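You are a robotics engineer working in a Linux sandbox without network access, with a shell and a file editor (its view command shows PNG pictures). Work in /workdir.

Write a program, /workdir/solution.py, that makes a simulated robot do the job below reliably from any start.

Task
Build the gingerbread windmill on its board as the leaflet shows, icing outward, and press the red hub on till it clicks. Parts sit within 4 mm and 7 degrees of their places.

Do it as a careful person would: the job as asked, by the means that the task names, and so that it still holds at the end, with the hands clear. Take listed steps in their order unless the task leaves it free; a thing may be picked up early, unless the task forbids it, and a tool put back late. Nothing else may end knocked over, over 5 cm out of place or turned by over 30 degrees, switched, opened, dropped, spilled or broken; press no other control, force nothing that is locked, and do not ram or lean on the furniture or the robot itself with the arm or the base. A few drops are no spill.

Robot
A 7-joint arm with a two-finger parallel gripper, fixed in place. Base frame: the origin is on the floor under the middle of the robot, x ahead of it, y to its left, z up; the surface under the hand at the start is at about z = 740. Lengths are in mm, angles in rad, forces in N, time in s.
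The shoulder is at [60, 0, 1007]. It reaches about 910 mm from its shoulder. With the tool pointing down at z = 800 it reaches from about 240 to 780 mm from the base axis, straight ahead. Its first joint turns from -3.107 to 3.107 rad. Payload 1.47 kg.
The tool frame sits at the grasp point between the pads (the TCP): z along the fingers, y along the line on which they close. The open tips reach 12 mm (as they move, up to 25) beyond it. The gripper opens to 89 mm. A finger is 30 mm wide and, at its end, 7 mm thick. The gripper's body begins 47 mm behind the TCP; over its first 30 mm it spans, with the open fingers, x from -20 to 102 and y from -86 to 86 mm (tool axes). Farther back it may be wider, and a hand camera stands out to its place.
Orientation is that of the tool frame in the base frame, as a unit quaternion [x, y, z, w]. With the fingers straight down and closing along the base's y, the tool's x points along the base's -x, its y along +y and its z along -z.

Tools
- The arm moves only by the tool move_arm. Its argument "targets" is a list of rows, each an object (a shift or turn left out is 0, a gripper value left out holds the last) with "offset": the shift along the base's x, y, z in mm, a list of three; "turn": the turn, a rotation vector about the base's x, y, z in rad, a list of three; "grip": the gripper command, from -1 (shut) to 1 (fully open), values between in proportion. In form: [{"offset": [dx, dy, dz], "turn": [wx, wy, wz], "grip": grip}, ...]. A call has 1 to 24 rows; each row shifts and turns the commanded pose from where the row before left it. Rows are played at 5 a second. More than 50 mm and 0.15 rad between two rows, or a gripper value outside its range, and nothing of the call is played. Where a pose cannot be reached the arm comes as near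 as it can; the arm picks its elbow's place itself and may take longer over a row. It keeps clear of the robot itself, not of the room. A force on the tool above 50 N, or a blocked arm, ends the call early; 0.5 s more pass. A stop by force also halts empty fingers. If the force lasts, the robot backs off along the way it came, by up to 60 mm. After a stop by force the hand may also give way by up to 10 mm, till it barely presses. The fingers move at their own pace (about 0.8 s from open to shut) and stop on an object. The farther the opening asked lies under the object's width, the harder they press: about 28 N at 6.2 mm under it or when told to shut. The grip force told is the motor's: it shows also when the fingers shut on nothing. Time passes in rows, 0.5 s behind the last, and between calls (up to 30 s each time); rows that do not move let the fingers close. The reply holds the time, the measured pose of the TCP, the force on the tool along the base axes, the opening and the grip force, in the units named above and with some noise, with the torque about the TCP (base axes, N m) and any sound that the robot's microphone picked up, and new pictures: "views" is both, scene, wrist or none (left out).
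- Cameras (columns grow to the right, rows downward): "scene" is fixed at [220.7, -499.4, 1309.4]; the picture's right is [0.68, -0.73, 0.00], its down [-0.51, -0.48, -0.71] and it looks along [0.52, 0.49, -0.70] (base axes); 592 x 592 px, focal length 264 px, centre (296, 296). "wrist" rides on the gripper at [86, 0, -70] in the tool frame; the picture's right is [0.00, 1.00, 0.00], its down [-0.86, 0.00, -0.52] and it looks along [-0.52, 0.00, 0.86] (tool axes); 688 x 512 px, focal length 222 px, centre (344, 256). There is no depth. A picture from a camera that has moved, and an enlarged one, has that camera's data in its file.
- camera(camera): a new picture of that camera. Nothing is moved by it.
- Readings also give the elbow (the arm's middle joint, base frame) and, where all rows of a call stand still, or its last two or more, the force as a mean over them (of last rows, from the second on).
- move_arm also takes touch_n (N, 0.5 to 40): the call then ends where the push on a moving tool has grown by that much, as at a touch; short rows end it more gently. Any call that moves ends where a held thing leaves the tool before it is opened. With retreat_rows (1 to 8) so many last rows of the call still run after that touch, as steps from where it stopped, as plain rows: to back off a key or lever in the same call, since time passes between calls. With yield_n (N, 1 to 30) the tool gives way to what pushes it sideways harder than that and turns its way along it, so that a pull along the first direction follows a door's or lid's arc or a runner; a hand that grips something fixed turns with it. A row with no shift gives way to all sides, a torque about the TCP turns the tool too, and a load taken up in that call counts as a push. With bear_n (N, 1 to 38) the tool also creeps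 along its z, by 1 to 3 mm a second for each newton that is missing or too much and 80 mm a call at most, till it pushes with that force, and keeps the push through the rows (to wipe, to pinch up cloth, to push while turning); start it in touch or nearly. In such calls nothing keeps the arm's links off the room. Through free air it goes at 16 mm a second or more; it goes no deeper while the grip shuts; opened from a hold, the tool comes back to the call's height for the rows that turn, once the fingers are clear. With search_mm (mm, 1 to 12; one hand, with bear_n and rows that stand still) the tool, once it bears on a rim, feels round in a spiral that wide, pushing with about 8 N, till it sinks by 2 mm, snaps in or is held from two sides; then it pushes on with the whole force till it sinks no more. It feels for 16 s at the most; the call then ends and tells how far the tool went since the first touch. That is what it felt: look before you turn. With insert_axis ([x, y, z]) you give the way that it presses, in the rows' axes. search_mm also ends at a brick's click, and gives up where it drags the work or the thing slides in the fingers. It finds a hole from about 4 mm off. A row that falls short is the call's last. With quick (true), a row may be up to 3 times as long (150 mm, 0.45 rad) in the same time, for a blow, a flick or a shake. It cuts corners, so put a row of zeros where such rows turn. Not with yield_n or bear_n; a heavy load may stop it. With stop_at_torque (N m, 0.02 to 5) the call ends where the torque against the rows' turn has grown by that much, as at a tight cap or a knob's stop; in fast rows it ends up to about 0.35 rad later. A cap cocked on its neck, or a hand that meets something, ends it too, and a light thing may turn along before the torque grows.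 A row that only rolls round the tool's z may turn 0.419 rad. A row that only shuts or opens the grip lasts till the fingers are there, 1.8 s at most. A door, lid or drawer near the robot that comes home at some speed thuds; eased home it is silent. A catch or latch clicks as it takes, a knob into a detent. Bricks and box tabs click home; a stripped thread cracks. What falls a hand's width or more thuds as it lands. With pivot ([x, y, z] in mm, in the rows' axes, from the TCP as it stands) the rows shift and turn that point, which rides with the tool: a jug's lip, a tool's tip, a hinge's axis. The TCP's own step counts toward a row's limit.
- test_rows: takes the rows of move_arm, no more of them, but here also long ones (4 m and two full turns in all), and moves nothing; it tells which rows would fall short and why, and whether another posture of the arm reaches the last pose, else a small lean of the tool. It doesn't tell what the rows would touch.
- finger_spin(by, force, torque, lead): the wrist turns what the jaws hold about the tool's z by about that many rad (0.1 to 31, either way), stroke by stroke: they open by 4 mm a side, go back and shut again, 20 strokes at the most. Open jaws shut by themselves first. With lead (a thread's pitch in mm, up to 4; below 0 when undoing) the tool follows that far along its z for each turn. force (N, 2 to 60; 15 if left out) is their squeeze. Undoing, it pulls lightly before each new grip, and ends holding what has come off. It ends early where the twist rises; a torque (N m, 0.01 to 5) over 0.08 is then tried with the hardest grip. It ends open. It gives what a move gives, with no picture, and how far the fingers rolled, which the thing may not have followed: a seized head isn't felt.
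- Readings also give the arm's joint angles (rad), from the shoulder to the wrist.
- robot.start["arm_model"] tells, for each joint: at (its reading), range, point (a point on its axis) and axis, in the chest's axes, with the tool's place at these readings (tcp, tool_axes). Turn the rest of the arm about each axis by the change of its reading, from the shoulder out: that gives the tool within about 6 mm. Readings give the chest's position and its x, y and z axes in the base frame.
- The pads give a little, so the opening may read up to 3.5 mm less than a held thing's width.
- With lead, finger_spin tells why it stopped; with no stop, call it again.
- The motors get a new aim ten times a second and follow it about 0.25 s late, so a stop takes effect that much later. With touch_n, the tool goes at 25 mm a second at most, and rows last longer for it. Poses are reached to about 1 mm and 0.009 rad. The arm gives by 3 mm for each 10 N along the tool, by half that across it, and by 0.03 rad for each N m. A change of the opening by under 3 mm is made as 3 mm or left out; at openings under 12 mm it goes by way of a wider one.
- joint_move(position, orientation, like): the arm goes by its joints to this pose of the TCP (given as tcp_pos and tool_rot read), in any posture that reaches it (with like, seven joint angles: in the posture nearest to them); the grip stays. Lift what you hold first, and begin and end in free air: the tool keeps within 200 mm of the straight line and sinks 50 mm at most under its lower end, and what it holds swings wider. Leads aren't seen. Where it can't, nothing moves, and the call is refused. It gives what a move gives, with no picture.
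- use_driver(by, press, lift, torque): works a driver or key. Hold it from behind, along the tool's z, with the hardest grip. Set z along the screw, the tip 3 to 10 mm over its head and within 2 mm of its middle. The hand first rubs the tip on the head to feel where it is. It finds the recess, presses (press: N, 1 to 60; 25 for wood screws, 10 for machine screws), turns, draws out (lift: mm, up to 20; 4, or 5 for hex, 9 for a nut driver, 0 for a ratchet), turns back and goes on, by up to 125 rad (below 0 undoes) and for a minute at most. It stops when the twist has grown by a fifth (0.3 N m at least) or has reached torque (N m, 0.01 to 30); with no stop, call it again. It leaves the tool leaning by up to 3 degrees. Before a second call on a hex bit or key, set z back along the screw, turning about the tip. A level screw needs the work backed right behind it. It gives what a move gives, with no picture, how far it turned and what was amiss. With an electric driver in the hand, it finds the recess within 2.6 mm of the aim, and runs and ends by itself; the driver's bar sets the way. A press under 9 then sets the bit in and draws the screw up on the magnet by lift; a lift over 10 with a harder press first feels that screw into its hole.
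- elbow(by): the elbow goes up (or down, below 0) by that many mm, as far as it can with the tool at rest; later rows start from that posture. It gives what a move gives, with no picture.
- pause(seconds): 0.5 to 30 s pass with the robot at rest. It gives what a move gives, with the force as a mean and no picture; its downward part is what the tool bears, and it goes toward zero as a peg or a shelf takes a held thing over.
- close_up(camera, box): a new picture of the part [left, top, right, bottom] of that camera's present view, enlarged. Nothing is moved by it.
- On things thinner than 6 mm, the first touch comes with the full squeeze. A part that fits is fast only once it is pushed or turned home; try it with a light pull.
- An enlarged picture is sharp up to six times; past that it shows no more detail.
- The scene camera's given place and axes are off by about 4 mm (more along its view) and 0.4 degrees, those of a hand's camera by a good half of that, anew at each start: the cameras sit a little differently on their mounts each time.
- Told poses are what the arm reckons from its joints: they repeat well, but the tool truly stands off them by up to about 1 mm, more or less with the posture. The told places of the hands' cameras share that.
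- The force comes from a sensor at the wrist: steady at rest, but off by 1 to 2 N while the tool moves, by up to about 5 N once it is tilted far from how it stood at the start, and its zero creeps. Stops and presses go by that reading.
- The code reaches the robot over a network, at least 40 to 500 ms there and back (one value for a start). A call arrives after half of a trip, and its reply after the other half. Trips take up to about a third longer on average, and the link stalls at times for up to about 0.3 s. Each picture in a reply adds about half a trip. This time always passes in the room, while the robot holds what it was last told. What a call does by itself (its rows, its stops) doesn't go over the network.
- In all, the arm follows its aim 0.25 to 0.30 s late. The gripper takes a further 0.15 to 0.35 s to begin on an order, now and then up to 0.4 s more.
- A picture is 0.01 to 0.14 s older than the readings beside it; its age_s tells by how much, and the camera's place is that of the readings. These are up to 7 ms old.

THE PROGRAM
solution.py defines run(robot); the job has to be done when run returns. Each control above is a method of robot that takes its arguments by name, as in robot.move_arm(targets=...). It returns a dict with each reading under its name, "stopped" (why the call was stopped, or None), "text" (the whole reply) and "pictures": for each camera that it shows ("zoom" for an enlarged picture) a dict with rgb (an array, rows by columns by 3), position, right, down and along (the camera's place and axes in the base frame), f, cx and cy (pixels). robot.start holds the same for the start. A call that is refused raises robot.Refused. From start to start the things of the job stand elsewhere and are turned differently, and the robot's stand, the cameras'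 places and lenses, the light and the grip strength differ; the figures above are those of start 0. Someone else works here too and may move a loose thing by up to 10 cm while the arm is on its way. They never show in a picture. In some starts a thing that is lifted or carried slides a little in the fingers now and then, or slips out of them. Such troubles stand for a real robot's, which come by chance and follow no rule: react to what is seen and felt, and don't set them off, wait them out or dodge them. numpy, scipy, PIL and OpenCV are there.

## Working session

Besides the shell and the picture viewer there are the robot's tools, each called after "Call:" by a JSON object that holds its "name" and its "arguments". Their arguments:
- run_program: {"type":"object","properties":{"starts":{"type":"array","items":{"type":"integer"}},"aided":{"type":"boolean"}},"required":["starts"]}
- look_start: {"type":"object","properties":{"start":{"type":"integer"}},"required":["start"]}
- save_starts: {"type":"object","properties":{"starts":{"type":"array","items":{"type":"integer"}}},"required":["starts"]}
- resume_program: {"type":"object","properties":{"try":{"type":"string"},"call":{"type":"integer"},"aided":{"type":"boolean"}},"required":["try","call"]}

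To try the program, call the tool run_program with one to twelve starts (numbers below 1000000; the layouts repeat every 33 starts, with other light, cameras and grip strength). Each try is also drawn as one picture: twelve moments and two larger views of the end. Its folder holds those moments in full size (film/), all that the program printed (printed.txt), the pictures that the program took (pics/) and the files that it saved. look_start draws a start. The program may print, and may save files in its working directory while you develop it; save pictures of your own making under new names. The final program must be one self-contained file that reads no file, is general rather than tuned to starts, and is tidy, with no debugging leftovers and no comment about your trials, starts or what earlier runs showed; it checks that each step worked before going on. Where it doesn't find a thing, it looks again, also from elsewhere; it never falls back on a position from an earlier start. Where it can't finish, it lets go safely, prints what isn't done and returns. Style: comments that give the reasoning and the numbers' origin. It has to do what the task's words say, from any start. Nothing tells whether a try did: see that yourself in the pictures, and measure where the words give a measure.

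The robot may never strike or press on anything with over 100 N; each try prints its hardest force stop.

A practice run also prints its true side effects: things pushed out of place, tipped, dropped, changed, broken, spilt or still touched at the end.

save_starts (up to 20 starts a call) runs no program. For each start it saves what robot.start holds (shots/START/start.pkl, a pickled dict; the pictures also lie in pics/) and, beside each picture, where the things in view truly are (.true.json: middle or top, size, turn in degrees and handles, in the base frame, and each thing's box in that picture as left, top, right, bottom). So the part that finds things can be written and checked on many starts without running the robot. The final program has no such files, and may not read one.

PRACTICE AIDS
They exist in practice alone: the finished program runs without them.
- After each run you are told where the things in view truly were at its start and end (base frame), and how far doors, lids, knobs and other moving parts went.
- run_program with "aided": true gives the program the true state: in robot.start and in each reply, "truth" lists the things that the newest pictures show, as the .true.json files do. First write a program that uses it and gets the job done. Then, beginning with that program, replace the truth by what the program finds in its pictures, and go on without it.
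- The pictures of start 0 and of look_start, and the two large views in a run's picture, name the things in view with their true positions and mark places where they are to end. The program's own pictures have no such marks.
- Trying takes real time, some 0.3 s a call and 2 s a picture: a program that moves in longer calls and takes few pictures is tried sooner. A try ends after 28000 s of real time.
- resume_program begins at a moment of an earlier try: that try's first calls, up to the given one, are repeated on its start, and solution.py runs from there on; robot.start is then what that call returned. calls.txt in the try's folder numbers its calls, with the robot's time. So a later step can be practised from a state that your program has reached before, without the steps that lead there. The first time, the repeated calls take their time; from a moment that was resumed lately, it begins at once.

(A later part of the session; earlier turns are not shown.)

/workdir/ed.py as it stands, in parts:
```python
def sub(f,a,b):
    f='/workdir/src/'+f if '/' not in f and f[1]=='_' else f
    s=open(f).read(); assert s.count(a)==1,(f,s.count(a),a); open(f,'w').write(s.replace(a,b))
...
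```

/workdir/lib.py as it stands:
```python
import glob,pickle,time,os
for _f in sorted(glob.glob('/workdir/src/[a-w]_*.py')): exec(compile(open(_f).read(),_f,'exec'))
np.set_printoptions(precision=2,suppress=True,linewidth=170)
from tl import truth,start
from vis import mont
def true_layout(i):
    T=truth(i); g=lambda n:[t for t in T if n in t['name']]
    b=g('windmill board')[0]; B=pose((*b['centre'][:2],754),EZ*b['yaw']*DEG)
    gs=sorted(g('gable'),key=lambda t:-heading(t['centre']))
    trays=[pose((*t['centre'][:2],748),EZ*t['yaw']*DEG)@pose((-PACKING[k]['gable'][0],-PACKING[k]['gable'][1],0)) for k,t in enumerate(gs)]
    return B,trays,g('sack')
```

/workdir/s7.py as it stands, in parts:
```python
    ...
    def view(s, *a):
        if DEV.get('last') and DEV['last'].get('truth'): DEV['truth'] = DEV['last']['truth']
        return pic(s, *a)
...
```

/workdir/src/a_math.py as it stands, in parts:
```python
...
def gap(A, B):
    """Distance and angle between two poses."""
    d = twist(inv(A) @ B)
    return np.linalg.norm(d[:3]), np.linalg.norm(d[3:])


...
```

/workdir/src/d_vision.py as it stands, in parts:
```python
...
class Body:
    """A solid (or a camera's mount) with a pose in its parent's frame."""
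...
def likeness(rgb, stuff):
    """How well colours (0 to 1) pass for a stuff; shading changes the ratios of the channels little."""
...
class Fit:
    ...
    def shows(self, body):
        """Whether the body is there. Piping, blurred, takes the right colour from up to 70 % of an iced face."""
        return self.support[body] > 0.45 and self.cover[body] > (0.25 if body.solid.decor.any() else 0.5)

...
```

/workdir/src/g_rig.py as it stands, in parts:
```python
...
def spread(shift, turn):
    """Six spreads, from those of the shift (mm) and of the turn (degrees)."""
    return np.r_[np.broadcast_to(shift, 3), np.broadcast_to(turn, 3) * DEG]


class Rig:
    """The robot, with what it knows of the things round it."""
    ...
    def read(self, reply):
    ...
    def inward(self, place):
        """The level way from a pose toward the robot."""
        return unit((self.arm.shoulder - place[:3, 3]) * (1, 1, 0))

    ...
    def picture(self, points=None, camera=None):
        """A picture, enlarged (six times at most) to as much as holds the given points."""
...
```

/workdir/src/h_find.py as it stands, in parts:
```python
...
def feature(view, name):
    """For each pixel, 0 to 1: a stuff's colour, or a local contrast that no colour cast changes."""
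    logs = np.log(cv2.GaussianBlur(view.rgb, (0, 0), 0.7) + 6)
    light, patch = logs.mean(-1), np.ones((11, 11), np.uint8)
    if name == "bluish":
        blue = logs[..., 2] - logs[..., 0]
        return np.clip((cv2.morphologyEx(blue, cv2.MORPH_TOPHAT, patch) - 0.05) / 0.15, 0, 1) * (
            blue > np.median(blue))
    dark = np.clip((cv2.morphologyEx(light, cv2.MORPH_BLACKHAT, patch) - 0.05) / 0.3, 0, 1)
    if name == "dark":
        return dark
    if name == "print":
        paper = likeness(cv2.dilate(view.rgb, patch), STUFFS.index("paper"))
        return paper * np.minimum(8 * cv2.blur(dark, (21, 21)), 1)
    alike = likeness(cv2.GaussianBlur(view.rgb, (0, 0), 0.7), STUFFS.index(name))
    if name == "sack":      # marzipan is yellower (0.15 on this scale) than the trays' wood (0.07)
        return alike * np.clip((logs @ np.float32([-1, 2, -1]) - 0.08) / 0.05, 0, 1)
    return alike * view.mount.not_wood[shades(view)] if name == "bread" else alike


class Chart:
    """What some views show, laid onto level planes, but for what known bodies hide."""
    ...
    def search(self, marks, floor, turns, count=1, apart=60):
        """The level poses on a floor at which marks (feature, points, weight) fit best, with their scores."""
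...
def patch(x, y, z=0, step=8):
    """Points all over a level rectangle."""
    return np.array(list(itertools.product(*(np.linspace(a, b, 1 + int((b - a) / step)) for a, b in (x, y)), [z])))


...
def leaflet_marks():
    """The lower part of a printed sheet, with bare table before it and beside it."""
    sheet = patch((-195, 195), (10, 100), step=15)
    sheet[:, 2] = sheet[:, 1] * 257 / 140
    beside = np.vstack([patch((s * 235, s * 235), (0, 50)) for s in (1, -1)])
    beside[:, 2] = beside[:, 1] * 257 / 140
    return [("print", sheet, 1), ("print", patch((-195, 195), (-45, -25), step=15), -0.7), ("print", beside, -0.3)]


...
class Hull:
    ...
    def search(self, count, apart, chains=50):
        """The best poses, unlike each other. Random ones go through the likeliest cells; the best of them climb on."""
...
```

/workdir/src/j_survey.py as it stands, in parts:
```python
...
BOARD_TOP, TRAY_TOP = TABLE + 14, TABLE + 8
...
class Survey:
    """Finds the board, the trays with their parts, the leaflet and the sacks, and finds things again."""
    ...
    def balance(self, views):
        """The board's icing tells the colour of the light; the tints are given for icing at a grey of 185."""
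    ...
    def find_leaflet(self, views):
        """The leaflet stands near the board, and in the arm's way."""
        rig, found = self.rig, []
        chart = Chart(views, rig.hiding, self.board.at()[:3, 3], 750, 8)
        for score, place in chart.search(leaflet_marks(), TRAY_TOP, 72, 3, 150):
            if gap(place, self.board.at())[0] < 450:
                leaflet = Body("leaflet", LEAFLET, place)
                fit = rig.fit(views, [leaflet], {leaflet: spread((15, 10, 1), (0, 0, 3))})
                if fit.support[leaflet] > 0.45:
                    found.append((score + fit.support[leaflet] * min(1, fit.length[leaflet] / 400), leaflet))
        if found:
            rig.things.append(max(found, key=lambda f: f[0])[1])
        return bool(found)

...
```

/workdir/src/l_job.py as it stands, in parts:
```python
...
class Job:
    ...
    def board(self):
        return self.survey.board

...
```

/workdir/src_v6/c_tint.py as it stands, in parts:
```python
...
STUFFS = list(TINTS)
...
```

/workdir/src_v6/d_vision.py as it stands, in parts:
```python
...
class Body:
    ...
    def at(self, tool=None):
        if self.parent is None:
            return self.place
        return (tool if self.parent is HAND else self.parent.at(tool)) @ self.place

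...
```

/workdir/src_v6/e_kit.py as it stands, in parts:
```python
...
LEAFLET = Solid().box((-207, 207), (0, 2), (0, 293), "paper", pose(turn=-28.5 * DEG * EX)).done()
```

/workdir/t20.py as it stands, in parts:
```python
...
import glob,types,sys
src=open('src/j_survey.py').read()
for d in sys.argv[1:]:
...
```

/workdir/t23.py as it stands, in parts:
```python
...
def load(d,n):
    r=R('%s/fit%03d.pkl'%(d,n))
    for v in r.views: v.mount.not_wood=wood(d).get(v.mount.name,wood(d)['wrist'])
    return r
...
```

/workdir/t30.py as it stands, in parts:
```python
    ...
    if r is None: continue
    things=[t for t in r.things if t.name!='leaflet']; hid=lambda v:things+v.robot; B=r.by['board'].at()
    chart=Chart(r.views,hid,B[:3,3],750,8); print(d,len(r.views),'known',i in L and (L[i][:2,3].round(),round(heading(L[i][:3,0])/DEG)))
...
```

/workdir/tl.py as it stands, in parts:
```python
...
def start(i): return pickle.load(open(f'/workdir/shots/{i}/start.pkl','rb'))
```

View /workdir/m2.png

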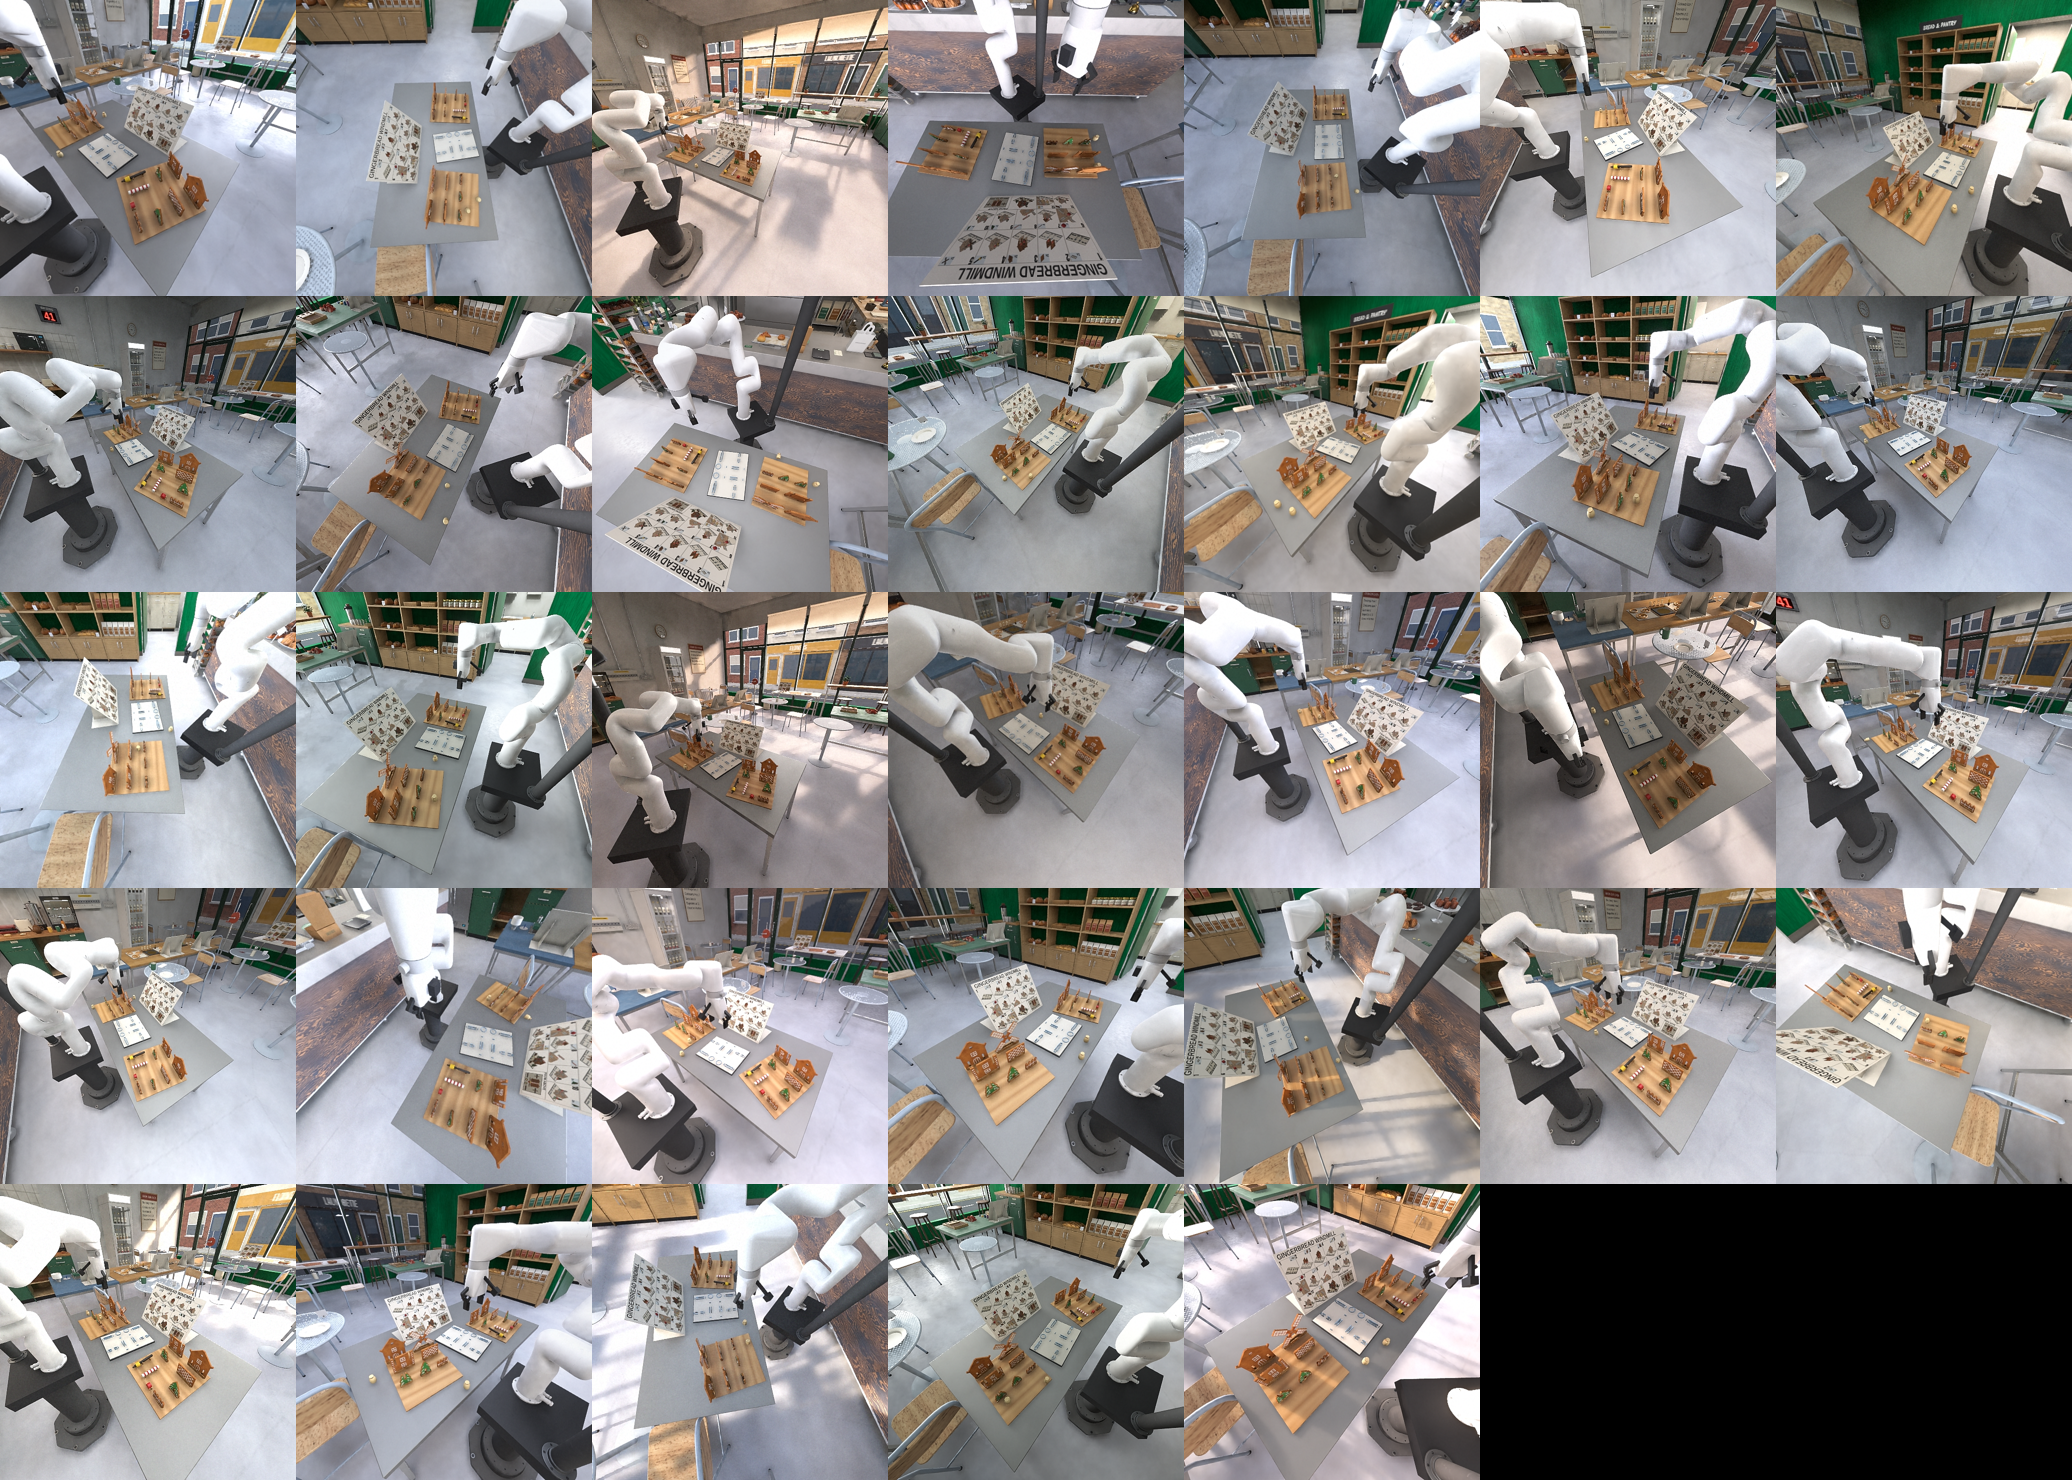

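```bash
cd /workdir && python3 - <<'E'
s=open('t30.py').read()
s=s.replace("    things=[t for t in r.things if","""    st=pickle.load(open('shots/%d/start.pkl'%i,'rb')); rig=Rig(type('R',(),dict(start=st))); sv=rig.view(st['pictures']['scene'],rig.scene,rig.tool,rig.q)
    S=Survey(rig); S.board.place=r.by['board'].at(); S.balance([sv]); r.views=r.views+[sv]
    things=[t for t in r.things if""")
open('t30.py','w').write(s)
E
time python3 t30.py 036_start35 036_start41 036_start58 035_start9 036_start55 041_start0 041_start3 035_start20 034_start11 034_start10 034_start13 034_start6 040_start4 040_start7 029_start5 023_start1
```

```text
runs/036_start35 4 known (array([649., 491.]), -45)
  1.08 [663. 518.] -40 gap 181 -> [666. 528.] -43 sup 0.76/2466 c0.94
  0.97 [871. 510.] 65 gap 367 -> [873. 478.] 72 sup 0.40/1162 c0.93
runs/036_start41 4 known (array([550., 577.]), -44)
  1.21 [544. 573.] -40 gap 287 -> [557. 578.] -44 sup 0.74/2625 c0.91
  0.98 [696. 477.] 5 gap 359 -> [709. 510.] 5 sup 0.27/2156 c0.91
runs/036_start58 4 known (array([620., 556.]), -43)
  1.08 [645. 554.] -40 gap 122 -> [637. 562.] -45 sup 0.57/2541 c0.95
  0.92 [749. 442.] 0 gap 187 -> [767. 429.] 1 sup 0.28/1952 c0.94
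runs/035_start9 4 known (array([574., 559.]), -44)
  1.12 [558. 556.] -40 gap 234 -> [567. 564.] -45 sup 0.52/2574 c0.93
  0.97 [774. 700.] 135 gap 493 -> [788. 711.] 134 sup 0.44/884 c0.84
runs/036_start55 4 known False
  0.86 [ 729. -168.] -95 gap 195 -> [ 753. -165.] -90 sup 0.69/2059 c0.94
  0.55 [825.  64.] -145 gap 383 -> [789.  73.] -141 sup 0.27/1835 c0.94
runs/041_start0 4 known (array([682., -44.]), -91)
  1.11 [671. -34.] -90 gap 232 -> [683. -38.] -91 sup 0.70/2901 c0.95
  0.77 [727. 174.] -135 gap 303 -> [759. 150.] -137 sup 0.30/2426 c0.94
runs/041_start3 4 known (array([448., 645.]), -42)
  1.07 [446. 639.] -40 gap 207 -> [454. 649.] -42 sup 0.63/2545 c0.92
  0.92 [598. 895.] 140 gap 504 -> [586. 884.] 137 sup 0.72/1123 c0.93
runs/035_start20 4 known (array([ 720., -156.]), -88)
  0.87 [ 710. -157.] -90 gap 198 -> [ 733. -151.] -90 sup 0.60/2483 c0.95
  0.85 [ 926. -293.] 15 gap 452 -> [ 933. -301.] 18 sup 0.38/1600 c0.96
runs/034_start11 4 known False
  0.91 [ 988. -139.] 80 gap 507 -> [ 951. -133.] 88 sup 0.36/1966 c0.93
  0.90 [668. -27.] -90 gap 179 -> [686. -32.] -91 sup 0.63/2774 c0.95
runs/034_start10 4 known (array([666., -16.]), -80)
  1.02 [647. -13.] -80 gap 264 -> [667. -24.] -79 sup 0.63/2840 c0.95
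  0.70 [ 695. -157.] -50 gap 364 -> [ 707. -123.] -51 sup 0.30/2575 c0.95
runs/034_start13 4 known False
  0.84 [926. 134.] 120 gap 432 -> [929. 128.] 122 sup 0.40/2027 c0.96
  0.84 [710.  46.] -85 gap 200 -> [728.  57.] -87 sup 0.83/2847 c0.95
runs/034_start6 4 known (array([695., -61.]), -88)
  1.00 [683. -58.] -85 gap 237 -> [682. -47.] -86 sup 0.58/2633 c0.95
  0.78 [1003. -218.] 85 gap 588 -> [ 971. -208.] 91 sup 0.33/1733 c0.95
runs/023_start1 4 known (array([496., 591.]), -48)
  1.09 [486. 576.] -40 gap 238 -> [490. 585.] -47 sup 0.51/2671 c0.95
  0.87 [622. 504.] -10 gap 300 -> [625. 502.] -11 sup 0.20/2519 c0.94
real	0m49.294s
user	0m52.181s
sys	0m0.920s
```

```bash
cd /workdir && cat ed.py && python3 - <<'E'
from ed import *
sub('src/h_find.py','''    if name == "print":
        paper = likeness(cv2.dilate(view.rgb, patch), STUFFS.index("paper"))
        return paper * np.minimum(8 * cv2.blur(dark, (21, 21)), 1)
''','''    if name == "print":     # from -1, so that what is out of sight (0) counts neither way
        paper = likeness(cv2.dilate(view.rgb, patch), STUFFS.index("paper"))
        return 2 * cv2.erode(paper * np.minimum(8 * cv2.blur(dark, (21, 21)), 1), np.ones((15, 15), np.uint8)) - 1
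''')
sub('src/h_find.py','''    """The lower part of a printed sheet, with bare table before it and beside it."""
    sheet = patch((-195, 195), (10, 100), step=15)
    sheet[:, 2] = sheet[:, 1] * 257 / 140
    beside = np.vstack([patch((s * 235, s * 235), (0, 50)) for s in (1, -1)])
    beside[:, 2] = beside[:, 1] * 257 / 140
    return [("print", sheet, 1), ("print", patch((-195, 195), (-45, -25), step=15), -0.7), ("print", beside, -0.3)]
''','''    """A printed sheet that leans back, with no print before it or beside it."""
    lean = np.array([[1, 0, 0], [0, 1, 257 / 140], [0, 0, 1]])
    sheet, before = patch((-190, 190), (8, 110), step=12) @ lean, patch((-195, 195), (-30, -10), step=10)
    beside = np.vstack([patch((s * 225, s * 225), (0, 110)) for s in (1, -1)]) @ lean
    return [("print", sheet, 1), ("print", before, -0.4), ("print", beside, -0.3)]
''')
sub('src/j_survey.py','''        """The leaflet stands near the board, and in the arm's way."""
        rig, found = self.rig, []
        chart = Chart(views, rig.hiding, self.board.at()[:3, 3], 750, 8)
        for score, place in chart.search(leaflet_marks(), TRAY_TOP, 72, 3, 150):
            if gap(place, self.board.at())[0] < 450:
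                leaflet = Body("leaflet", LEAFLET, place)
                fit = rig.fit(views, [leaflet], {leaflet: spread((15, 10, 1), (0, 0, 3))})
                if fit.support[leaflet] > 0.45:
                    found.append((score + fit.support[leaflet] * min(1, fit.length[leaflet] / 400), leaflet))
''','''        """The leaflet stands near the board, facing the robot and in its way. From above only its foot shows."""
        rig, found = self.rig, []
        views = views + [rig.picture(camera=rig.scene)]
        self.balance(views[-1:])
        chart = Chart(views, rig.hiding, self.board.at()[:3, 3], 750, 8)
        for score, place in chart.search(leaflet_marks(), TRAY_TOP, 72, 4, 150):
            if gap(place, self.board.at())[0] < 450 and place[:3, 1] @ rig.inward(place) < 0:
                leaflet = Body("leaflet", LEAFLET, place)
                for doubt in (1, 0.4):
                    fit = rig.fit(views, [leaflet], {leaflet: doubt * spread((15, 15, 1), (0, 0, 5))})
                if fit.support[leaflet] > 0.4:
                    found.append((score + fit.support[leaflet], leaflet))
''')
E
cat src/l_job.py src/m_run.py
```

```text
def sub(f,a,b):
    f='/workdir/src/'+f if '/' not in f and f[1]=='_' else f
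    s=open(f).read(); assert s.count(a)==1,(f,s.count(a),a); open(f,'w').write(s.replace(a,b))
def cut(f,a,b,new):
    "replace from the start of a up to (not including) the start of b"
    f='/workdir/src/'+f if '/' not in f and f[1]=='_' else f
    s=open(f).read(); i=s.index(a); j=len(s) if b is None else s.index(b,i+1); open(f,'w').write(s[:i]+new+s[j:])

# ------------------------------------------------------------------- the job

FIRM = spread((0.7, 0.3, 0.7), (0.4, 0.5, 0.4))     # how well a part's pose between the pads is known when taken
SLID = spread((4, 0.5, 4), (0.6, 5, 0.6))           # and should it have slid between them


class Job:
    def __init__(self, robot):
        self.rig = Rig(robot)
        self.survey = Survey(self.rig)
        self.built = {}         # the part in each filled seat
        self.slid = np.eye(4)   # how the robot itself has moved the board

    @property
    def board(self):
        return self.survey.board

    def seat_pose(self, seat):
        """Where a seat is now: the parts have some play, and the seat goes with those that it lies on."""
        if not seat.anchors:
            return (seat.tray or self.board).at() @ seat.pose
        drawn = np.vstack([apply(SEATS[a].pose, contacts(seat.name, a)) for a in seat.anchors])
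        real = np.vstack([apply(self.built[a].at(), contacts(seat.name, a)) for a in seat.anchors])
        turn = Rotation.align_vectors(real - real.mean(0), drawn - drawn.mean(0))[0]
        return pose(real.mean(0), turn.as_rotvec()) @ shifted(seat.pose, -drawn.mean(0))

    def way_out(self, seat):
        return self.seat_pose(seat)[:3, :3] @ seat.pose[:3, :3].T @ unit(seat.out)

    def misfit(self, seat, part):
        """How far a part is off its place, as a share of the 4 mm and 7 degrees that are allowed."""
        at, shares = inv(self.board.at()) @ part.at(), []
        for twin in twins(seat.kind):
            off = inv(seat.pose @ twin) @ at
            axis = AXES.get(seat.kind)
            angle = np.linalg.norm(turn_of(off)) if axis is None else np.arccos(min(off[axis, axis], 1))
            shares.append(max(np.linalg.norm(apply(off, part.solid.middle) - part.solid.middle) / 4, angle / (7 * DEG)))
        return min(shares)

    def rests(self, part):
        """Free places on the trays, where a part can wait to be taken in another way."""
        others = self.rig.cloud([part, self.board] + self.survey.trays)
        for tray, packing in zip(self.survey.trays, PACKING):
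            for place, height in resting_places(packing, part.name):
                if clearance(part.solid, tray.at() @ place, others) > 5:
                    yield Seat("rest", part.name, place, height * EZ, [], tray)

    # Choosing what to do

    def pick_end(self, part, at=None):
        at, out = part.at() if at is None else at, 30 * EZ
        for seat in SEATS.values():     # a part that sits amiss comes out the way that it went in
            depth = np.linalg.norm(seat.out)
            if seat.kind == part.name and gap(self.board.at() @ seat.pose, at)[0] < min(depth, 55) + 15:
                out = self.way_out(seat) * (depth + STANDOFF)
        turns = twins(part.name) if part.name in AXES else [np.eye(4)]
        return End(self.rig, [Berth(0, at @ turn, out) for turn in turns], [part])

    def drop_end(self, seat, part=None):
        at, out = self.seat_pose(seat), self.way_out(seat) * (np.linalg.norm(seat.out) + STANDOFF)
        alike = twins(seat.kind)[:1 if seat.name == "bare spot" else None]
        offsets = [(0, twin) for twin in alike] if seat.tray else releases(seat.kind)
        return End(self.rig, [Berth(cost, at @ offset, out, offset) for cost, offset in offsets], [part])

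    def by_way_of_a_rest(self, part, grasps, pick, drop):
        """The first carry of two, with the cost of both."""
        middle, options = (pick.berths[0].pose + drop.berths[0].pose) / 2, []
        for rest in sorted(self.rests(part), key=lambda r: np.linalg.norm((self.seat_pose(r) - middle)[:3, 3])):
            first = plan(grasps, pick, self.drop_end(rest, part))
            second = plan(grasps_of(part.name), self.pick_end(part, self.seat_pose(rest)), drop) if first.grasp else first
            options.append((first.cost + second.cost, part, rest, first))
            if options[-1][0] < 2.5 + grasps[0].cost:
                break
        return options

    def by_way_of_a_bare_spot(self, part, grasps, pick):
        """A carry that lays a part down on the bare third of the first tray, flat and with its top toward the robot."""
        solid, tray, spots = part.solid, self.survey.trays[0], []
        others, lying = self.rig.cloud([part, tray, self.board]), part.at() @ pose(solid.middle)
        hinge = unit(np.cross(lying[:3, 1 if part.name in GROOVES else 2], EZ) + 1e-3 * EX)
        for x, yaw, lean in itertools.product((0, -75, 75), range(0, 360, 45), range(-75, 76, 25)):
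            place = inv(tray.at()) @ pose(turn=EZ * yaw * DEG) @ pose(turn=hinge * lean * DEG) @ lying @ pose(-solid.middle)
            points = apply(place, solid.cloud)
            y = min(-105 - points[:, 1].mean(), -60 - points[:, 1].max())
            place = shifted(place, (x - points[:, 0].mean(), y, -points[:, 2].min()))
            at = tray.at() @ place
            worth = at[:3, 2] @ self.rig.inward(at) + (2 * abs(at[2, 1]) if part.name in GROOVES else at[2, 2])
            if clearance(solid, at, others) > 5:
                spots.append((worth, Seat("bare spot", part.name, place, 10 * EZ, [], tray)))
        for _, spot in sorted(spots, key=lambda s: -s[0]):
            if (way := plan(grasps[:48], pick, self.drop_end(spot, part))).grasp:
                return [(way.cost + 50, part, spot, way)]
        return []

    def by_leaning(self, part, seat, drop):
        """A groove lets a biscuit lean by 5 degrees, so jaws that open wider can tip one toward the robot as they shut."""
        at, leans = part.at(), [pose(turn=EX * side * 4 * DEG) for side in (1, -1)]
        pick = End(self.rig, [Berth(0, at @ lean, 30 * (at @ lean)[:3, 2], lean) for lean in leans], [part])
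        grasps = pick.serving([grasp._replace(gape=grasp.width + 24) for grasp in grasps_of(part.name)])
        direct = plan(grasps, pick, drop)
        return [(direct.cost, part, seat, direct)] if direct.grasp or not grasps else self.by_way_of_a_rest(part, grasps, pick, drop)

    def detours(self, part, seat, pick, drop):
        """Ways for a part that cannot be brought to its seat by a usual grasp."""
        kind = part.name
        if kind in GROOVES and part not in self.survey.astray:
            if options := [option for option in self.by_leaning(part, seat, drop) if np.isfinite(option[0])]:
                return options
        cradled = kind == "hub" and part not in self.survey.astray
        grasps = pick.serving(hub_end_grasps() if cradled else grasps_of(kind) + grasps_of(kind, True) + edge_grasps(kind))
        if not grasps:
            return []
        options = self.by_way_of_a_rest(part, grasps, pick, drop)
        if kind in RIMS:
            direct = plan(grasps, pick, drop)
            options.append((direct.cost + 0.5, part, seat, direct))
        return [o for o in options if np.isfinite(o[0])] or self.by_way_of_a_bare_spot(part, grasps, pick)

    def loose(self, kind):
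        return [part for part in self.survey.parts if part.name == kind and part not in self.built.values()]

    def choose(self, seats):
        """The farther seat comes first, since the hand leans in from the robot's side; with it the part that
        leaves an easy second one. A part that lies amiss on the board goes before all, to its nearest seat."""
        seats = sorted(seats, key=lambda seat: -gap(self.seat_pose(seat), pose(self.rig.arm.shoulder))[0])
        kind = seats[0].kind
        parts = self.loose(kind)
        if amiss := [part for part in parts if part.parent is self.board][:1]:
            parts, seats = amiss, [min(seats, key=lambda seat: gap(self.seat_pose(seat), amiss[0].at())[0])]
        picks, drops = [self.pick_end(part) for part in parts], [self.drop_end(seat) for seat in seats]
        options = []
        for k, part in enumerate(parts):
            if kind == "hub" and abs(part.at()[2, 3] - TRAY_TOP - RESTING["hub"][0]) < 2:
                continue        # the posts of its cradle leave only its two ends to the fingers
            first = plan(grasps_of(kind), picks[k], drops[0])
            second = plan(grasps_of(kind), picks[1 - k], drops[1]).cost if len(parts) == len(seats) == 2 else 0
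            options.append((first.cost + min(second, 50), part, seats[0], first))
        if not any(np.isfinite(option[0]) for option in options):
            if not plan(grasps_of(kind), drops[0], drops[0]).grasp:
                raise OutOfReach(seats[0])
            options = [option for part, pick in zip(parts, picks) for option in self.detours(part, seats[0], pick, drops[0])]
        best = min(options, key=lambda o: o[0], default=(np.inf,))
        if not np.isfinite(best[0]):
            raise Trouble(f"the arm has no way to bring the {seats[0].name} to its place")
        return best[1:]

    # Taking a part

    def aim_at(self, part):
        """Fit a part, and all else on its tray, from just above the grasp. Tells whether it was there."""
        rig, base = self.rig, part.parent
        middle = apply(part.at(), part.solid.middle)
        view = rig.picture(apply(part.at(), part.solid.corners) + 50 * np.sign(apply(part.at(), part.solid.corners) - middle))
        if part in self.survey.astray:
            upward = np.abs(part.at()[2, :3])
            fit = rig.fit([view], [part], {part: spread(3 - 2.3 * upward, 0.5 + 3 * upward)})
        else:
            fit = rig.fit([view], self.survey.riders(base),
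                          {base: spread((2, 2, 1), (0.1, 0.1, 0.4)), part: spread((0.7, 0.4, 0.2), (0.2, 0.1, 0.4))})
        return fit.shows(part) and not (part.name == "hub" and self.survey.turn_hole(part, [view]))

    def reach_round(self, grasp, goal):
        """Bring the open jaws round the part. Fingers that land beside their slots try again to either side."""
        rig = self.rig
        for aside in (0, 0.9, -0.9, 1.8, -1.8) if grasp.gape < grasp.width + 3 else (0,):
            there = goal @ pose(EY * aside)
            rig.glide((there @ pose(-EZ * (grasp.depth + 3)), 6))
            rig.glide((there @ pose(-EZ * 3), min(3, grasp.depth / 5)), (there, 1.5), touch_n=3.5)
            if gap(rig.tool, there)[0] < 2.5:
                return True
        return False

    def close_on(self, grasp, least):
        """Shut the jaws, and tell whether they hold something.

        Jaws that come from afar strike soft things too hard, so a gentle grip comes in the smallest steps
        that they make, of just over 3 mm. It is tightened till it presses with the least force asked for.
        """
        rig = self.rig
        if not grasp.shut:
            rig.jaws(0)
            return grasp.width - 5 < rig.opening < grasp.width + 1.5
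        for opening in np.arange(grasp.shut + 3.2, rig.opening - 3, 3.2)[::-1]:
            rig.jaws(opening)
        for shut in grasp.shut - np.array([0, 0.5, 1.0]):
            rig.jaws(shut)
            if rig.squeeze() > least:
                return True
            rig.jaws(shut + 3.2)
        return False

    def take(self, part, grasp, stance):
        rig, berth = self.rig, stance.berth
        part.place = part.place @ inv(part.at()) @ berth.pose @ inv(berth.offset)
        rig.jaws(grasp.gape)
        rig.travel(backed(berth.pose @ grasp.pose, grasp), stance.q)
        if not self.aim_at(part):
            raise Trouble(f"the {part.name} is not as it was seen")
        goal = part.at() @ berth.offset @ grasp.pose
        if not self.reach_round(grasp, goal):
            self.back_off(grasp)
            raise Trouble(f"the fingers met something on their way to the {part.name}")
        if not self.close_on(grasp, 0.5 if part.name == "sack" else 2.5):
            self.back_off(grasp)
            raise Trouble(f"the jaws have missed the {part.name}")
        # The pads centre and square the part; what is left of the miss lies in their plane.
        miss = twist(inv(rig.tool) @ goal) * (1, 0, 1, 0, 1, 0)
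        rig.hold.place = pose(EZ * (reach_of_tips(grasp.width) - 8))
        part.place, part.parent = inv(rig.hold.place) @ pose(miss[:3], miss[3:]) @ inv(grasp.pose), rig.hold
        rig.held, rig.held_opening = part, rig.opening
        if not rig.glide((shifted(rig.tool, berth.out), 4), touch_n=8):
            rig.glide((goal, 4), touch_n=3)
            self.back_off(grasp)
            raise Trouble(f"the {part.name} does not come out")

    def back_off(self, grasp):
        """Let go of what is held, and draw the fingers back from round it."""
        if self.rig.held:
            self.rig.let_go()
        self.rig.jaws(grasp.gape)
        self.rig.glide((backed(self.rig.tool, grasp), 5))

    # Setting it down

    def observe(self, seat, part, play=0.6, whole=False, bold=False):
        """Fit a part, held or set down, and all round its seat. Tells whether the part was made out.

        Each camera shows the part and the seat in one picture, so the arm's own errors drop out.
        """
        rig, base = self.rig, seat.tray or self.board
        both = np.vstack([apply(at, part.solid.corners) for at in (part.at(rig.tool), self.seat_pose(seat))])
        area = np.vstack([both + way for way in np.r_[np.eye(3), -np.eye(3)] * 35])
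        views = [rig.picture(None if whole else area), rig.picture(area, rig.scene)]
        if whole and not self.survey.board_stays(views[0]):
            raise Moved("the board is not where it was")
        others = [t for t in rig.things if t.parent is base and t is not part]
        free = {base: spread((1.2, 1.2, 0.7), (0.1, 0.1, 0.3)), rig.scene: spread(1, 0.05)}
        if not seat.tray:
            anchors = [self.built[a] for a in seat.anchors]
            free.update({t: spread((play, play, 0.2), 0.7 * play) if t in anchors else spread(0.3, 0.25) for t in others})
        mover = rig.hold if part is rig.held else part
        before = {body: body.place for body in [mover, *free]}
        fit = rig.fit(views, [part, base] + others, {**free, mover: FIRM if part is rig.held else spread(1, 1)})
        if not seat.tray and fit.support[base] < 0.4:
            for body, place in before.items():
                body.place = place
            raise Moved("the board is not where it was")
        return self.cast_about(views, part, mover, before[mover], fit, bold)

    def cast_about(self, views, part, mover, expected, fit, bold):
        """Try poses farther off, which have to explain clearly more of the contour than the fit at hand.

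        The icing repeats every 11 to 13 mm, so a held part is tried at every 8 mm that it may have slid down.
< truncated lines 262-265 >
...r.place, mover.place
        doubt, guesses = spread(4, 5), [(0, 0)]
        if part is rig.held:
            doubt, guesses = SLID, [(slid, 0) for slid in (0, 8, 16, 24)] + [(0, a) for a in (20, -20, 45, -45, 70, -70)]
        down = unit(-mover.at(rig.tool)[2, :3] * (1, 0, 1) + 1e-3 * EZ)
        for slid, swung in guesses:
            if (slid and fit.support[part] > 0.85) or (swung and fit.support[part] > 0.55):
                break
            mover.place = expected @ pose(down * slid, EY * swung * DEG)
            for _ in range(2):
                wide = rig.fit(views, [part], {mover: doubt})
            if wide.merit(part) > fit.merit(part) + 5 + 0.02 * fit.length[part]:
                fit, best = wide, mover.place
        found, sure = fit.support[part] > 0.45, bold or fit.spread[mover][:3].max() < 0.8
        mover.place = (best if sure else near) if found else expected
        return found and (sure or gap(near, best)[0] < 2)

    def present(self, seat):
        """Hold the part up over its seat, turned so that the scene camera sees much of it, and fit it there."""
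        rig, part = self.rig, self.rig.held
        over = shifted(rig.tool, self.seat_pose(seat)[:3, 3] - part.at(rig.tool)[:3, 3])
        tools = np.array([shifted(over, EZ * lift + rig.inward(over) * near) @ pose(turn=over[2, :3] * turn * DEG)
                          for lift, near in ((70, 0), (130, 0), (200, 0), (130, 100), (200, 200))
                          for turn in (0, 30, -30, 60, -60, 90, -90)])
        q, strain = rig.arm.postures(tools)
        shown = np.array([rig.shown(T, p) if np.isfinite(s) and rig.free([T], 25) else 0
                          for T, p, s in zip(tools, q, strain)])
        rig.visit(tools[[k for k in np.argsort(-shown) if shown[k] > 0.6 * shown.max()]], 25)
        if not self.observe(seat, part, bold=True) and rig.squeeze() < 0.4:
            raise Dropped(f"the {rig.let_go().name} is no longer in the fingers")

    def advance(self, goal, way, start):
        """Bring the held part along a way to a goal, from `start` mm before it. Tells how far it falls short.

        A push from above is borne by the board; one from the side tips the house at some 2 N.
        """
        rig, part = self.rig, self.rig.held
        touch, end = (3, -1) if way[2] > 0.5 else (1.5, 0.3)
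        ahead = part.solid.cloud @ goal[:3, :3].T @ way
        tip = part.solid.cloud[ahead < ahead.min() + 1].mean(0)
        stages, stalled = [*np.linspace(start, 2, 2 + int(start / 20)), end], np.inf
        while stages:
            # The arm leaves small turns undone, so each stage steers the part's leading end and not the tool.
            miss = apply(goal, tip) + way * stages[0] - apply(part.at(rig.tool), tip)
            through = rig.glide((shifted(rig.tool, miss), 1.5 if stages[1:] else 0.7), touch_n=touch)
            left = (apply(part.at(rig.tool), tip) - apply(goal, tip)) @ way
            if through:
                stages.pop(0)
            elif left < 1.5 or left > stalled - 1:
                break
            else:
                stalled = left
        return left

    def insert(self, seat, grasp, stance, wary):
        """One attempt at bringing the held part into a seat. Tells whether it got there."""
        rig, part = self.rig, self.rig.held

        def check(whole=False):
            seen = self.observe(seat, part, whole=whole)
            slid = np.linalg.norm(apply(part.at(grasp.pose), part.solid.corners) - part.solid.corners, axis=1).max()
            if slid > 5 or (wary and not seen):
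                raise Slid(f"the {part.name} may have slid in the fingers")

        rig.travel(shifted(stance.berth.pose, stance.berth.out) @ grasp.pose, stance.q, lambda: check(not seat.tray))
        check()
        goal, way = self.seat_pose(seat) @ stance.berth.offset, self.way_out(seat)
        depth = np.linalg.norm(seat.out)
        before = shifted(goal, way * (depth + 6)) @ inv(part.at(np.eye(4)))
        rig.glide((before, 3))
        if self.advance(goal, way, depth + 2) < 2:
            return True
        rig.glide((shifted(before, way * (STANDOFF - 6)), 3))
        return False

    def reconsider(self, seats, grasp):
        """The first of the seats that the part can go into the way it is held now, with that grasp and a stance."""
        part = self.rig.held
        body = apply(part.at(np.eye(4)), part.solid.cloud)
        top = body[np.abs(body[:, 0]) < 20, 2].min(initial=0)
        grasp = grasp._replace(pose=inv(part.at(np.eye(4))), depth=reach_of_tips(grasp.width) - top)
        for seat in seats:
            drop = self.drop_end(seat, part)
            drop.reach([grasp])
            if drop.stance(grasp).berth:
                return seat, grasp, drop.stance(grasp)
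        raise Trouble(f"the {part.name} sits too badly in the fingers to be set down")

    def put(self, seat, grasp, stance):
        """Set the held part into a seat; if it will not go in, into a rest, to be taken anew."""
        part = self.rig.held
        for attempt in range(8):
            try:
                if attempt:
                    self.present(seat)
                    seat, grasp, stance = self.reconsider([seat] * (attempt != 4) + [*self.rests(part)], grasp)
                if self.insert(seat, grasp, stance, wary=attempt == 0):
                    break
            except Moved:
                self.survey.follow_board()
            except (NoWay, Slid) as trouble:
                print(f"Trying again: {trouble}")
                if isinstance(trouble, NoWay):
                    self.rig.failed.append(stance.berth.pose @ grasp.pose)
        else:
            raise Trouble(f"the {part.name} does not go into any place")
        self.back_off(grasp)
        base = seat.tray or self.board
        part.place, part.parent = inv(base.at()) @ self.seat_pose(seat), base
        if seat.name != "bare spot":
            self.survey.astray.discard(part)
        if not self.observe(seat, part) or not (seat.tray or self.misfit(seat, part) < 1):
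            raise Trouble(f"the {part.name} is not seen where it was set down")

    def press_hub(self):
        """The house stands loose and tips at some 2 N, so the jaws pinch hub and front gable together instead.

        The tips stop 1 mm above the axle, where the front finger still has 5 mm of the hub's face.
        """
        rig = self.rig
        axle, hub, gable = (self.built[name] for name in ("axle", "hub", "front gable"))
        seat = SEATS["hub"]._replace(anchors=["axle", "sail"] + GABLES)

        def astride(height, side):
            front, back = apply(hub.at(), -16 * EY), apply(gable.at(), (0, HALF, RIDGE))
            ends = apply(inv(axle.at()), [front, back])[:, 1]
            across = np.cross(axle.at()[:3, 1], EZ) * side
            return frame(apply(axle.at(), EY * ends.mean()) + EZ * (height + reach_of_tips(54)), across, -EZ)

        for _ in range(4):
            rig.jaws(56 + PLAY)
            if not rig.visit([astride(45, side) for side in (1, -1)], margin=3):
                raise Trouble("the arm cannot get over the hub")
            side = min((1, -1), key=lambda s: gap(rig.tool, astride(45, s))[1])
            try:
                self.observe(seat, hub)
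                rig.glide((astride(36, side), 4))
                if rig.glide((astride(6, side), 3), touch_n=3):
                    rig.jaws(0)
                rig.jaws(56 + PLAY)
                rig.glide((astride(45, side), 5))
                self.observe(seat, hub, play=1.2)
            except Moved:
                self.survey.follow_board()
            if self.clicked():
                return
        raise Trouble("the hub has not clicked")

    def clicked(self):
        return any("snap" in sound or "click" in sound for sound in self.rig.sounds)

    # Moving the board

    def better_place(self, seat):
        """A place for the board that brings a seat in reach; at 45 mm and 15 degrees it is not yet out of place."""
        rig, board, options = self.rig, self.board, []
        now, home, others = board.place, board.place @ inv(self.slid), rig.cloud(self.survey.riders(board))
        for way, turn in itertools.product(np.arange(8) * np.pi / 4, (0, 15, -15)):
            board.place = shifted(home, 45 * level(heading(rig.inward(home)) + way)) @ pose(turn=EZ * turn * DEG)
            if all(clearance(board.solid, between(now, board.place, share), others) > 2 for share in (0.4, 0.7, 1)):
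                drop = self.drop_end(seat)
                cost = plan(grasps_of(seat.kind), drop, drop).cost
                options.append((cost + 0.03 * abs(turn) - np.cos(way), board.place))
        board.place = now
        cost, place = min(options, key=lambda o: o[0], default=(np.inf, None))
        if not np.isfinite(cost):
            raise Trouble(f"the arm cannot get at the place of the {seat.name}")
        return place

    def slide_board(self, seat):
        """Pinch the empty rails of a fence, 16.3 mm across and 7 mm high, and slide the board by them."""
        rig, board = self.rig, self.board
        step, end = inv(board.place) @ self.better_place(seat), End(rig, [Berth(0, board.place, 0 * EZ)], [board])
        way = plan([grasp for name in FENCES if name not in self.built for grasp in shallow_grasps(
            shifted(SEATS[name].pose, 7.3 * EZ), 16.3, 16.3 + PLAY, (0, 15, -15, 30, -30), 0)], end, end)
        if not way.grasp:
            raise Trouble("the fingers find no hold on the board")
        rig.jaws(way.grasp.gape)
        rig.travel(backed(board.place @ way.grasp.pose, way.grasp), way.pick.q)
        if self.survey.board_stays(rig.picture()) and self.reach_round(way.grasp, board.place @ way.grasp.pose):
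            rig.jaws(0)
            start = rig.tool
            rig.glide((board.place @ step @ inv(board.place) @ start, 2), touch_n=25)
            step = inv(board.place) @ rig.tool @ inv(start) @ board.place
            step = pose(step[:3, 3] * (1, 1, 0), turn_of(step) * EZ)
            board.place, self.slid = board.place @ step, self.slid @ step
        self.back_off(way.grasp)
        self.survey.follow_board()

    # The whole job

    def carry(self, seats):
        """Bring one part toward one of the seats. Whatever goes wrong, the part is found again and its pose known."""
        rig = self.rig
        try:
            part, seat, way = self.choose(seats)
        except OutOfReach as trouble:
            return self.slide_board(*trouble.args)
        rested = part.at()
        try:
            self.take(part, way.grasp, way.pick)
            self.put(seat, way.grasp, way.drop)
        except Trouble as trouble:
            if rig.held:
                raise
            print(f"Trying again: {trouble}")
            if not isinstance(trouble, (Dropped, Moved)):
                rig.failed.append(way.pick.berth.pose @ way.grasp.pose)
            if isinstance(trouble, NoWay):
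                return
            if isinstance(trouble, Dropped):
                self.back_off(way.grasp)
            if isinstance(trouble, Moved):
                self.survey.follow_board()
            last, part.place, part.parent = part.at(), rested, None
            self.survey.locate(part, apply(last, part.solid.middle), [rested, last, self.seat_pose(seat)])
        for seat in seats:
            if self.misfit(seat, part) < 1:
                self.built[seat.name] = part

    def gather_sacks(self, count):
        """The sacks stand or lie anywhere and were seen from afar at best, so each gets a close look."""
        while len(self.loose("sack")) < count:
            self.survey.add(Body("sack", SOLIDS["sack"], pose(self.board.at()[:3, 3] - 100 * EZ)))
        for sack in self.loose("sack"):
            self.survey.locate(sack, sack.at()[:3, 3])

    def build(self):
        for step in STEPS:
            for attempt in itertools.count():
                seats = [seat for seat in step if seat.name not in self.built]
                if not seats:
                    break
                if attempt == 6 * len(step):
                    raise Trouble(f"the {seats[0].name} does not stay in its place")
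                if attempt == 0 and seats[0].kind == "sack":
                    self.gather_sacks(len(seats))
                self.carry(seats)
            if step[0].kind == "hub" and not self.clicked():
                self.press_hub()

    def inspect(self):
        """A last look from all sides. Tells which parts are off their places, and frees those that can be set anew."""
        rig, board, amiss = self.rig, self.board, []
        views = self.survey.look_round(board.at()[:3, 3], 170)
        if not self.survey.board_stays(views[0]):
            self.survey.follow_board()
            views = self.survey.look_round(board.at()[:3, 3], 170)
        rig.fit(views, self.survey.riders(board), {board: spread((2, 2, 1), (0.1, 0.1, 0.5)), rig.scene: spread(1, 0.05)})
        for name, part in list(self.built.items()):
            fit = rig.fit(views, [part], {part: spread(1, 1)})
            gone = fit.length[part] > 100 and fit.support[part] < 0.3 and fit.cover[part] < 0.5
            if gone or self.misfit(SEATS[name], part) > 1:
                amiss.append(name)
                if part.name in ("stick", "point", "fence", "sack"):    # nothing rests on these
                    self.survey.locate(part, apply(part.at(), part.solid.middle), [part.at()])
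                    if self.misfit(SEATS[name], part) > 1:
                        del self.built[name]
        return amiss

    def withdraw(self):
        """Lower what is still held onto a tray till it touches, let go, and take the hand up out of the way."""
        rig = self.rig
        if part := rig.held:
            middle = apply(part.at(rig.tool), part.solid.middle)
            rig.visit([shifted(rig.tool, apply(tray.at(), (x, 0, height)) - middle)
                       for height in (150, 220) for tray in self.survey.trays for x in (-100, 0, 100)])
            rig.glide((shifted(rig.tool, -400 * EZ), 5), touch_n=2)
            rig.let_go()
            rig.jaws(rig.opening + 2 * PLAY)
        rig.follow(rig.perches(rig.tool, rig.q, rig.cloud()[::3])[1:4])


def run(robot):
    job, amiss = Job(robot), []
    try:
        job.survey.begin()
        for _ in range(3):
            job.build()
            amiss = job.inspect()
            if len(job.built) == len(SEATS):
                break
    except (Trouble, robot.Refused) as trouble:
        print(f"Giving up: {trouble}")
    try:
        job.withdraw()
    except (Trouble, robot.Refused) as trouble:
        print(f"The hand could not be taken clear: {trouble}")
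    undone = [f"{name} not in its place" for name in SEATS if name in amiss or name not in job.built]
    undone += [] if job.clicked() else ["hub not clicked on"]
    print("Not done: " + ", ".join(undone) if undone else "The windmill is built, and the hub has clicked.")
```

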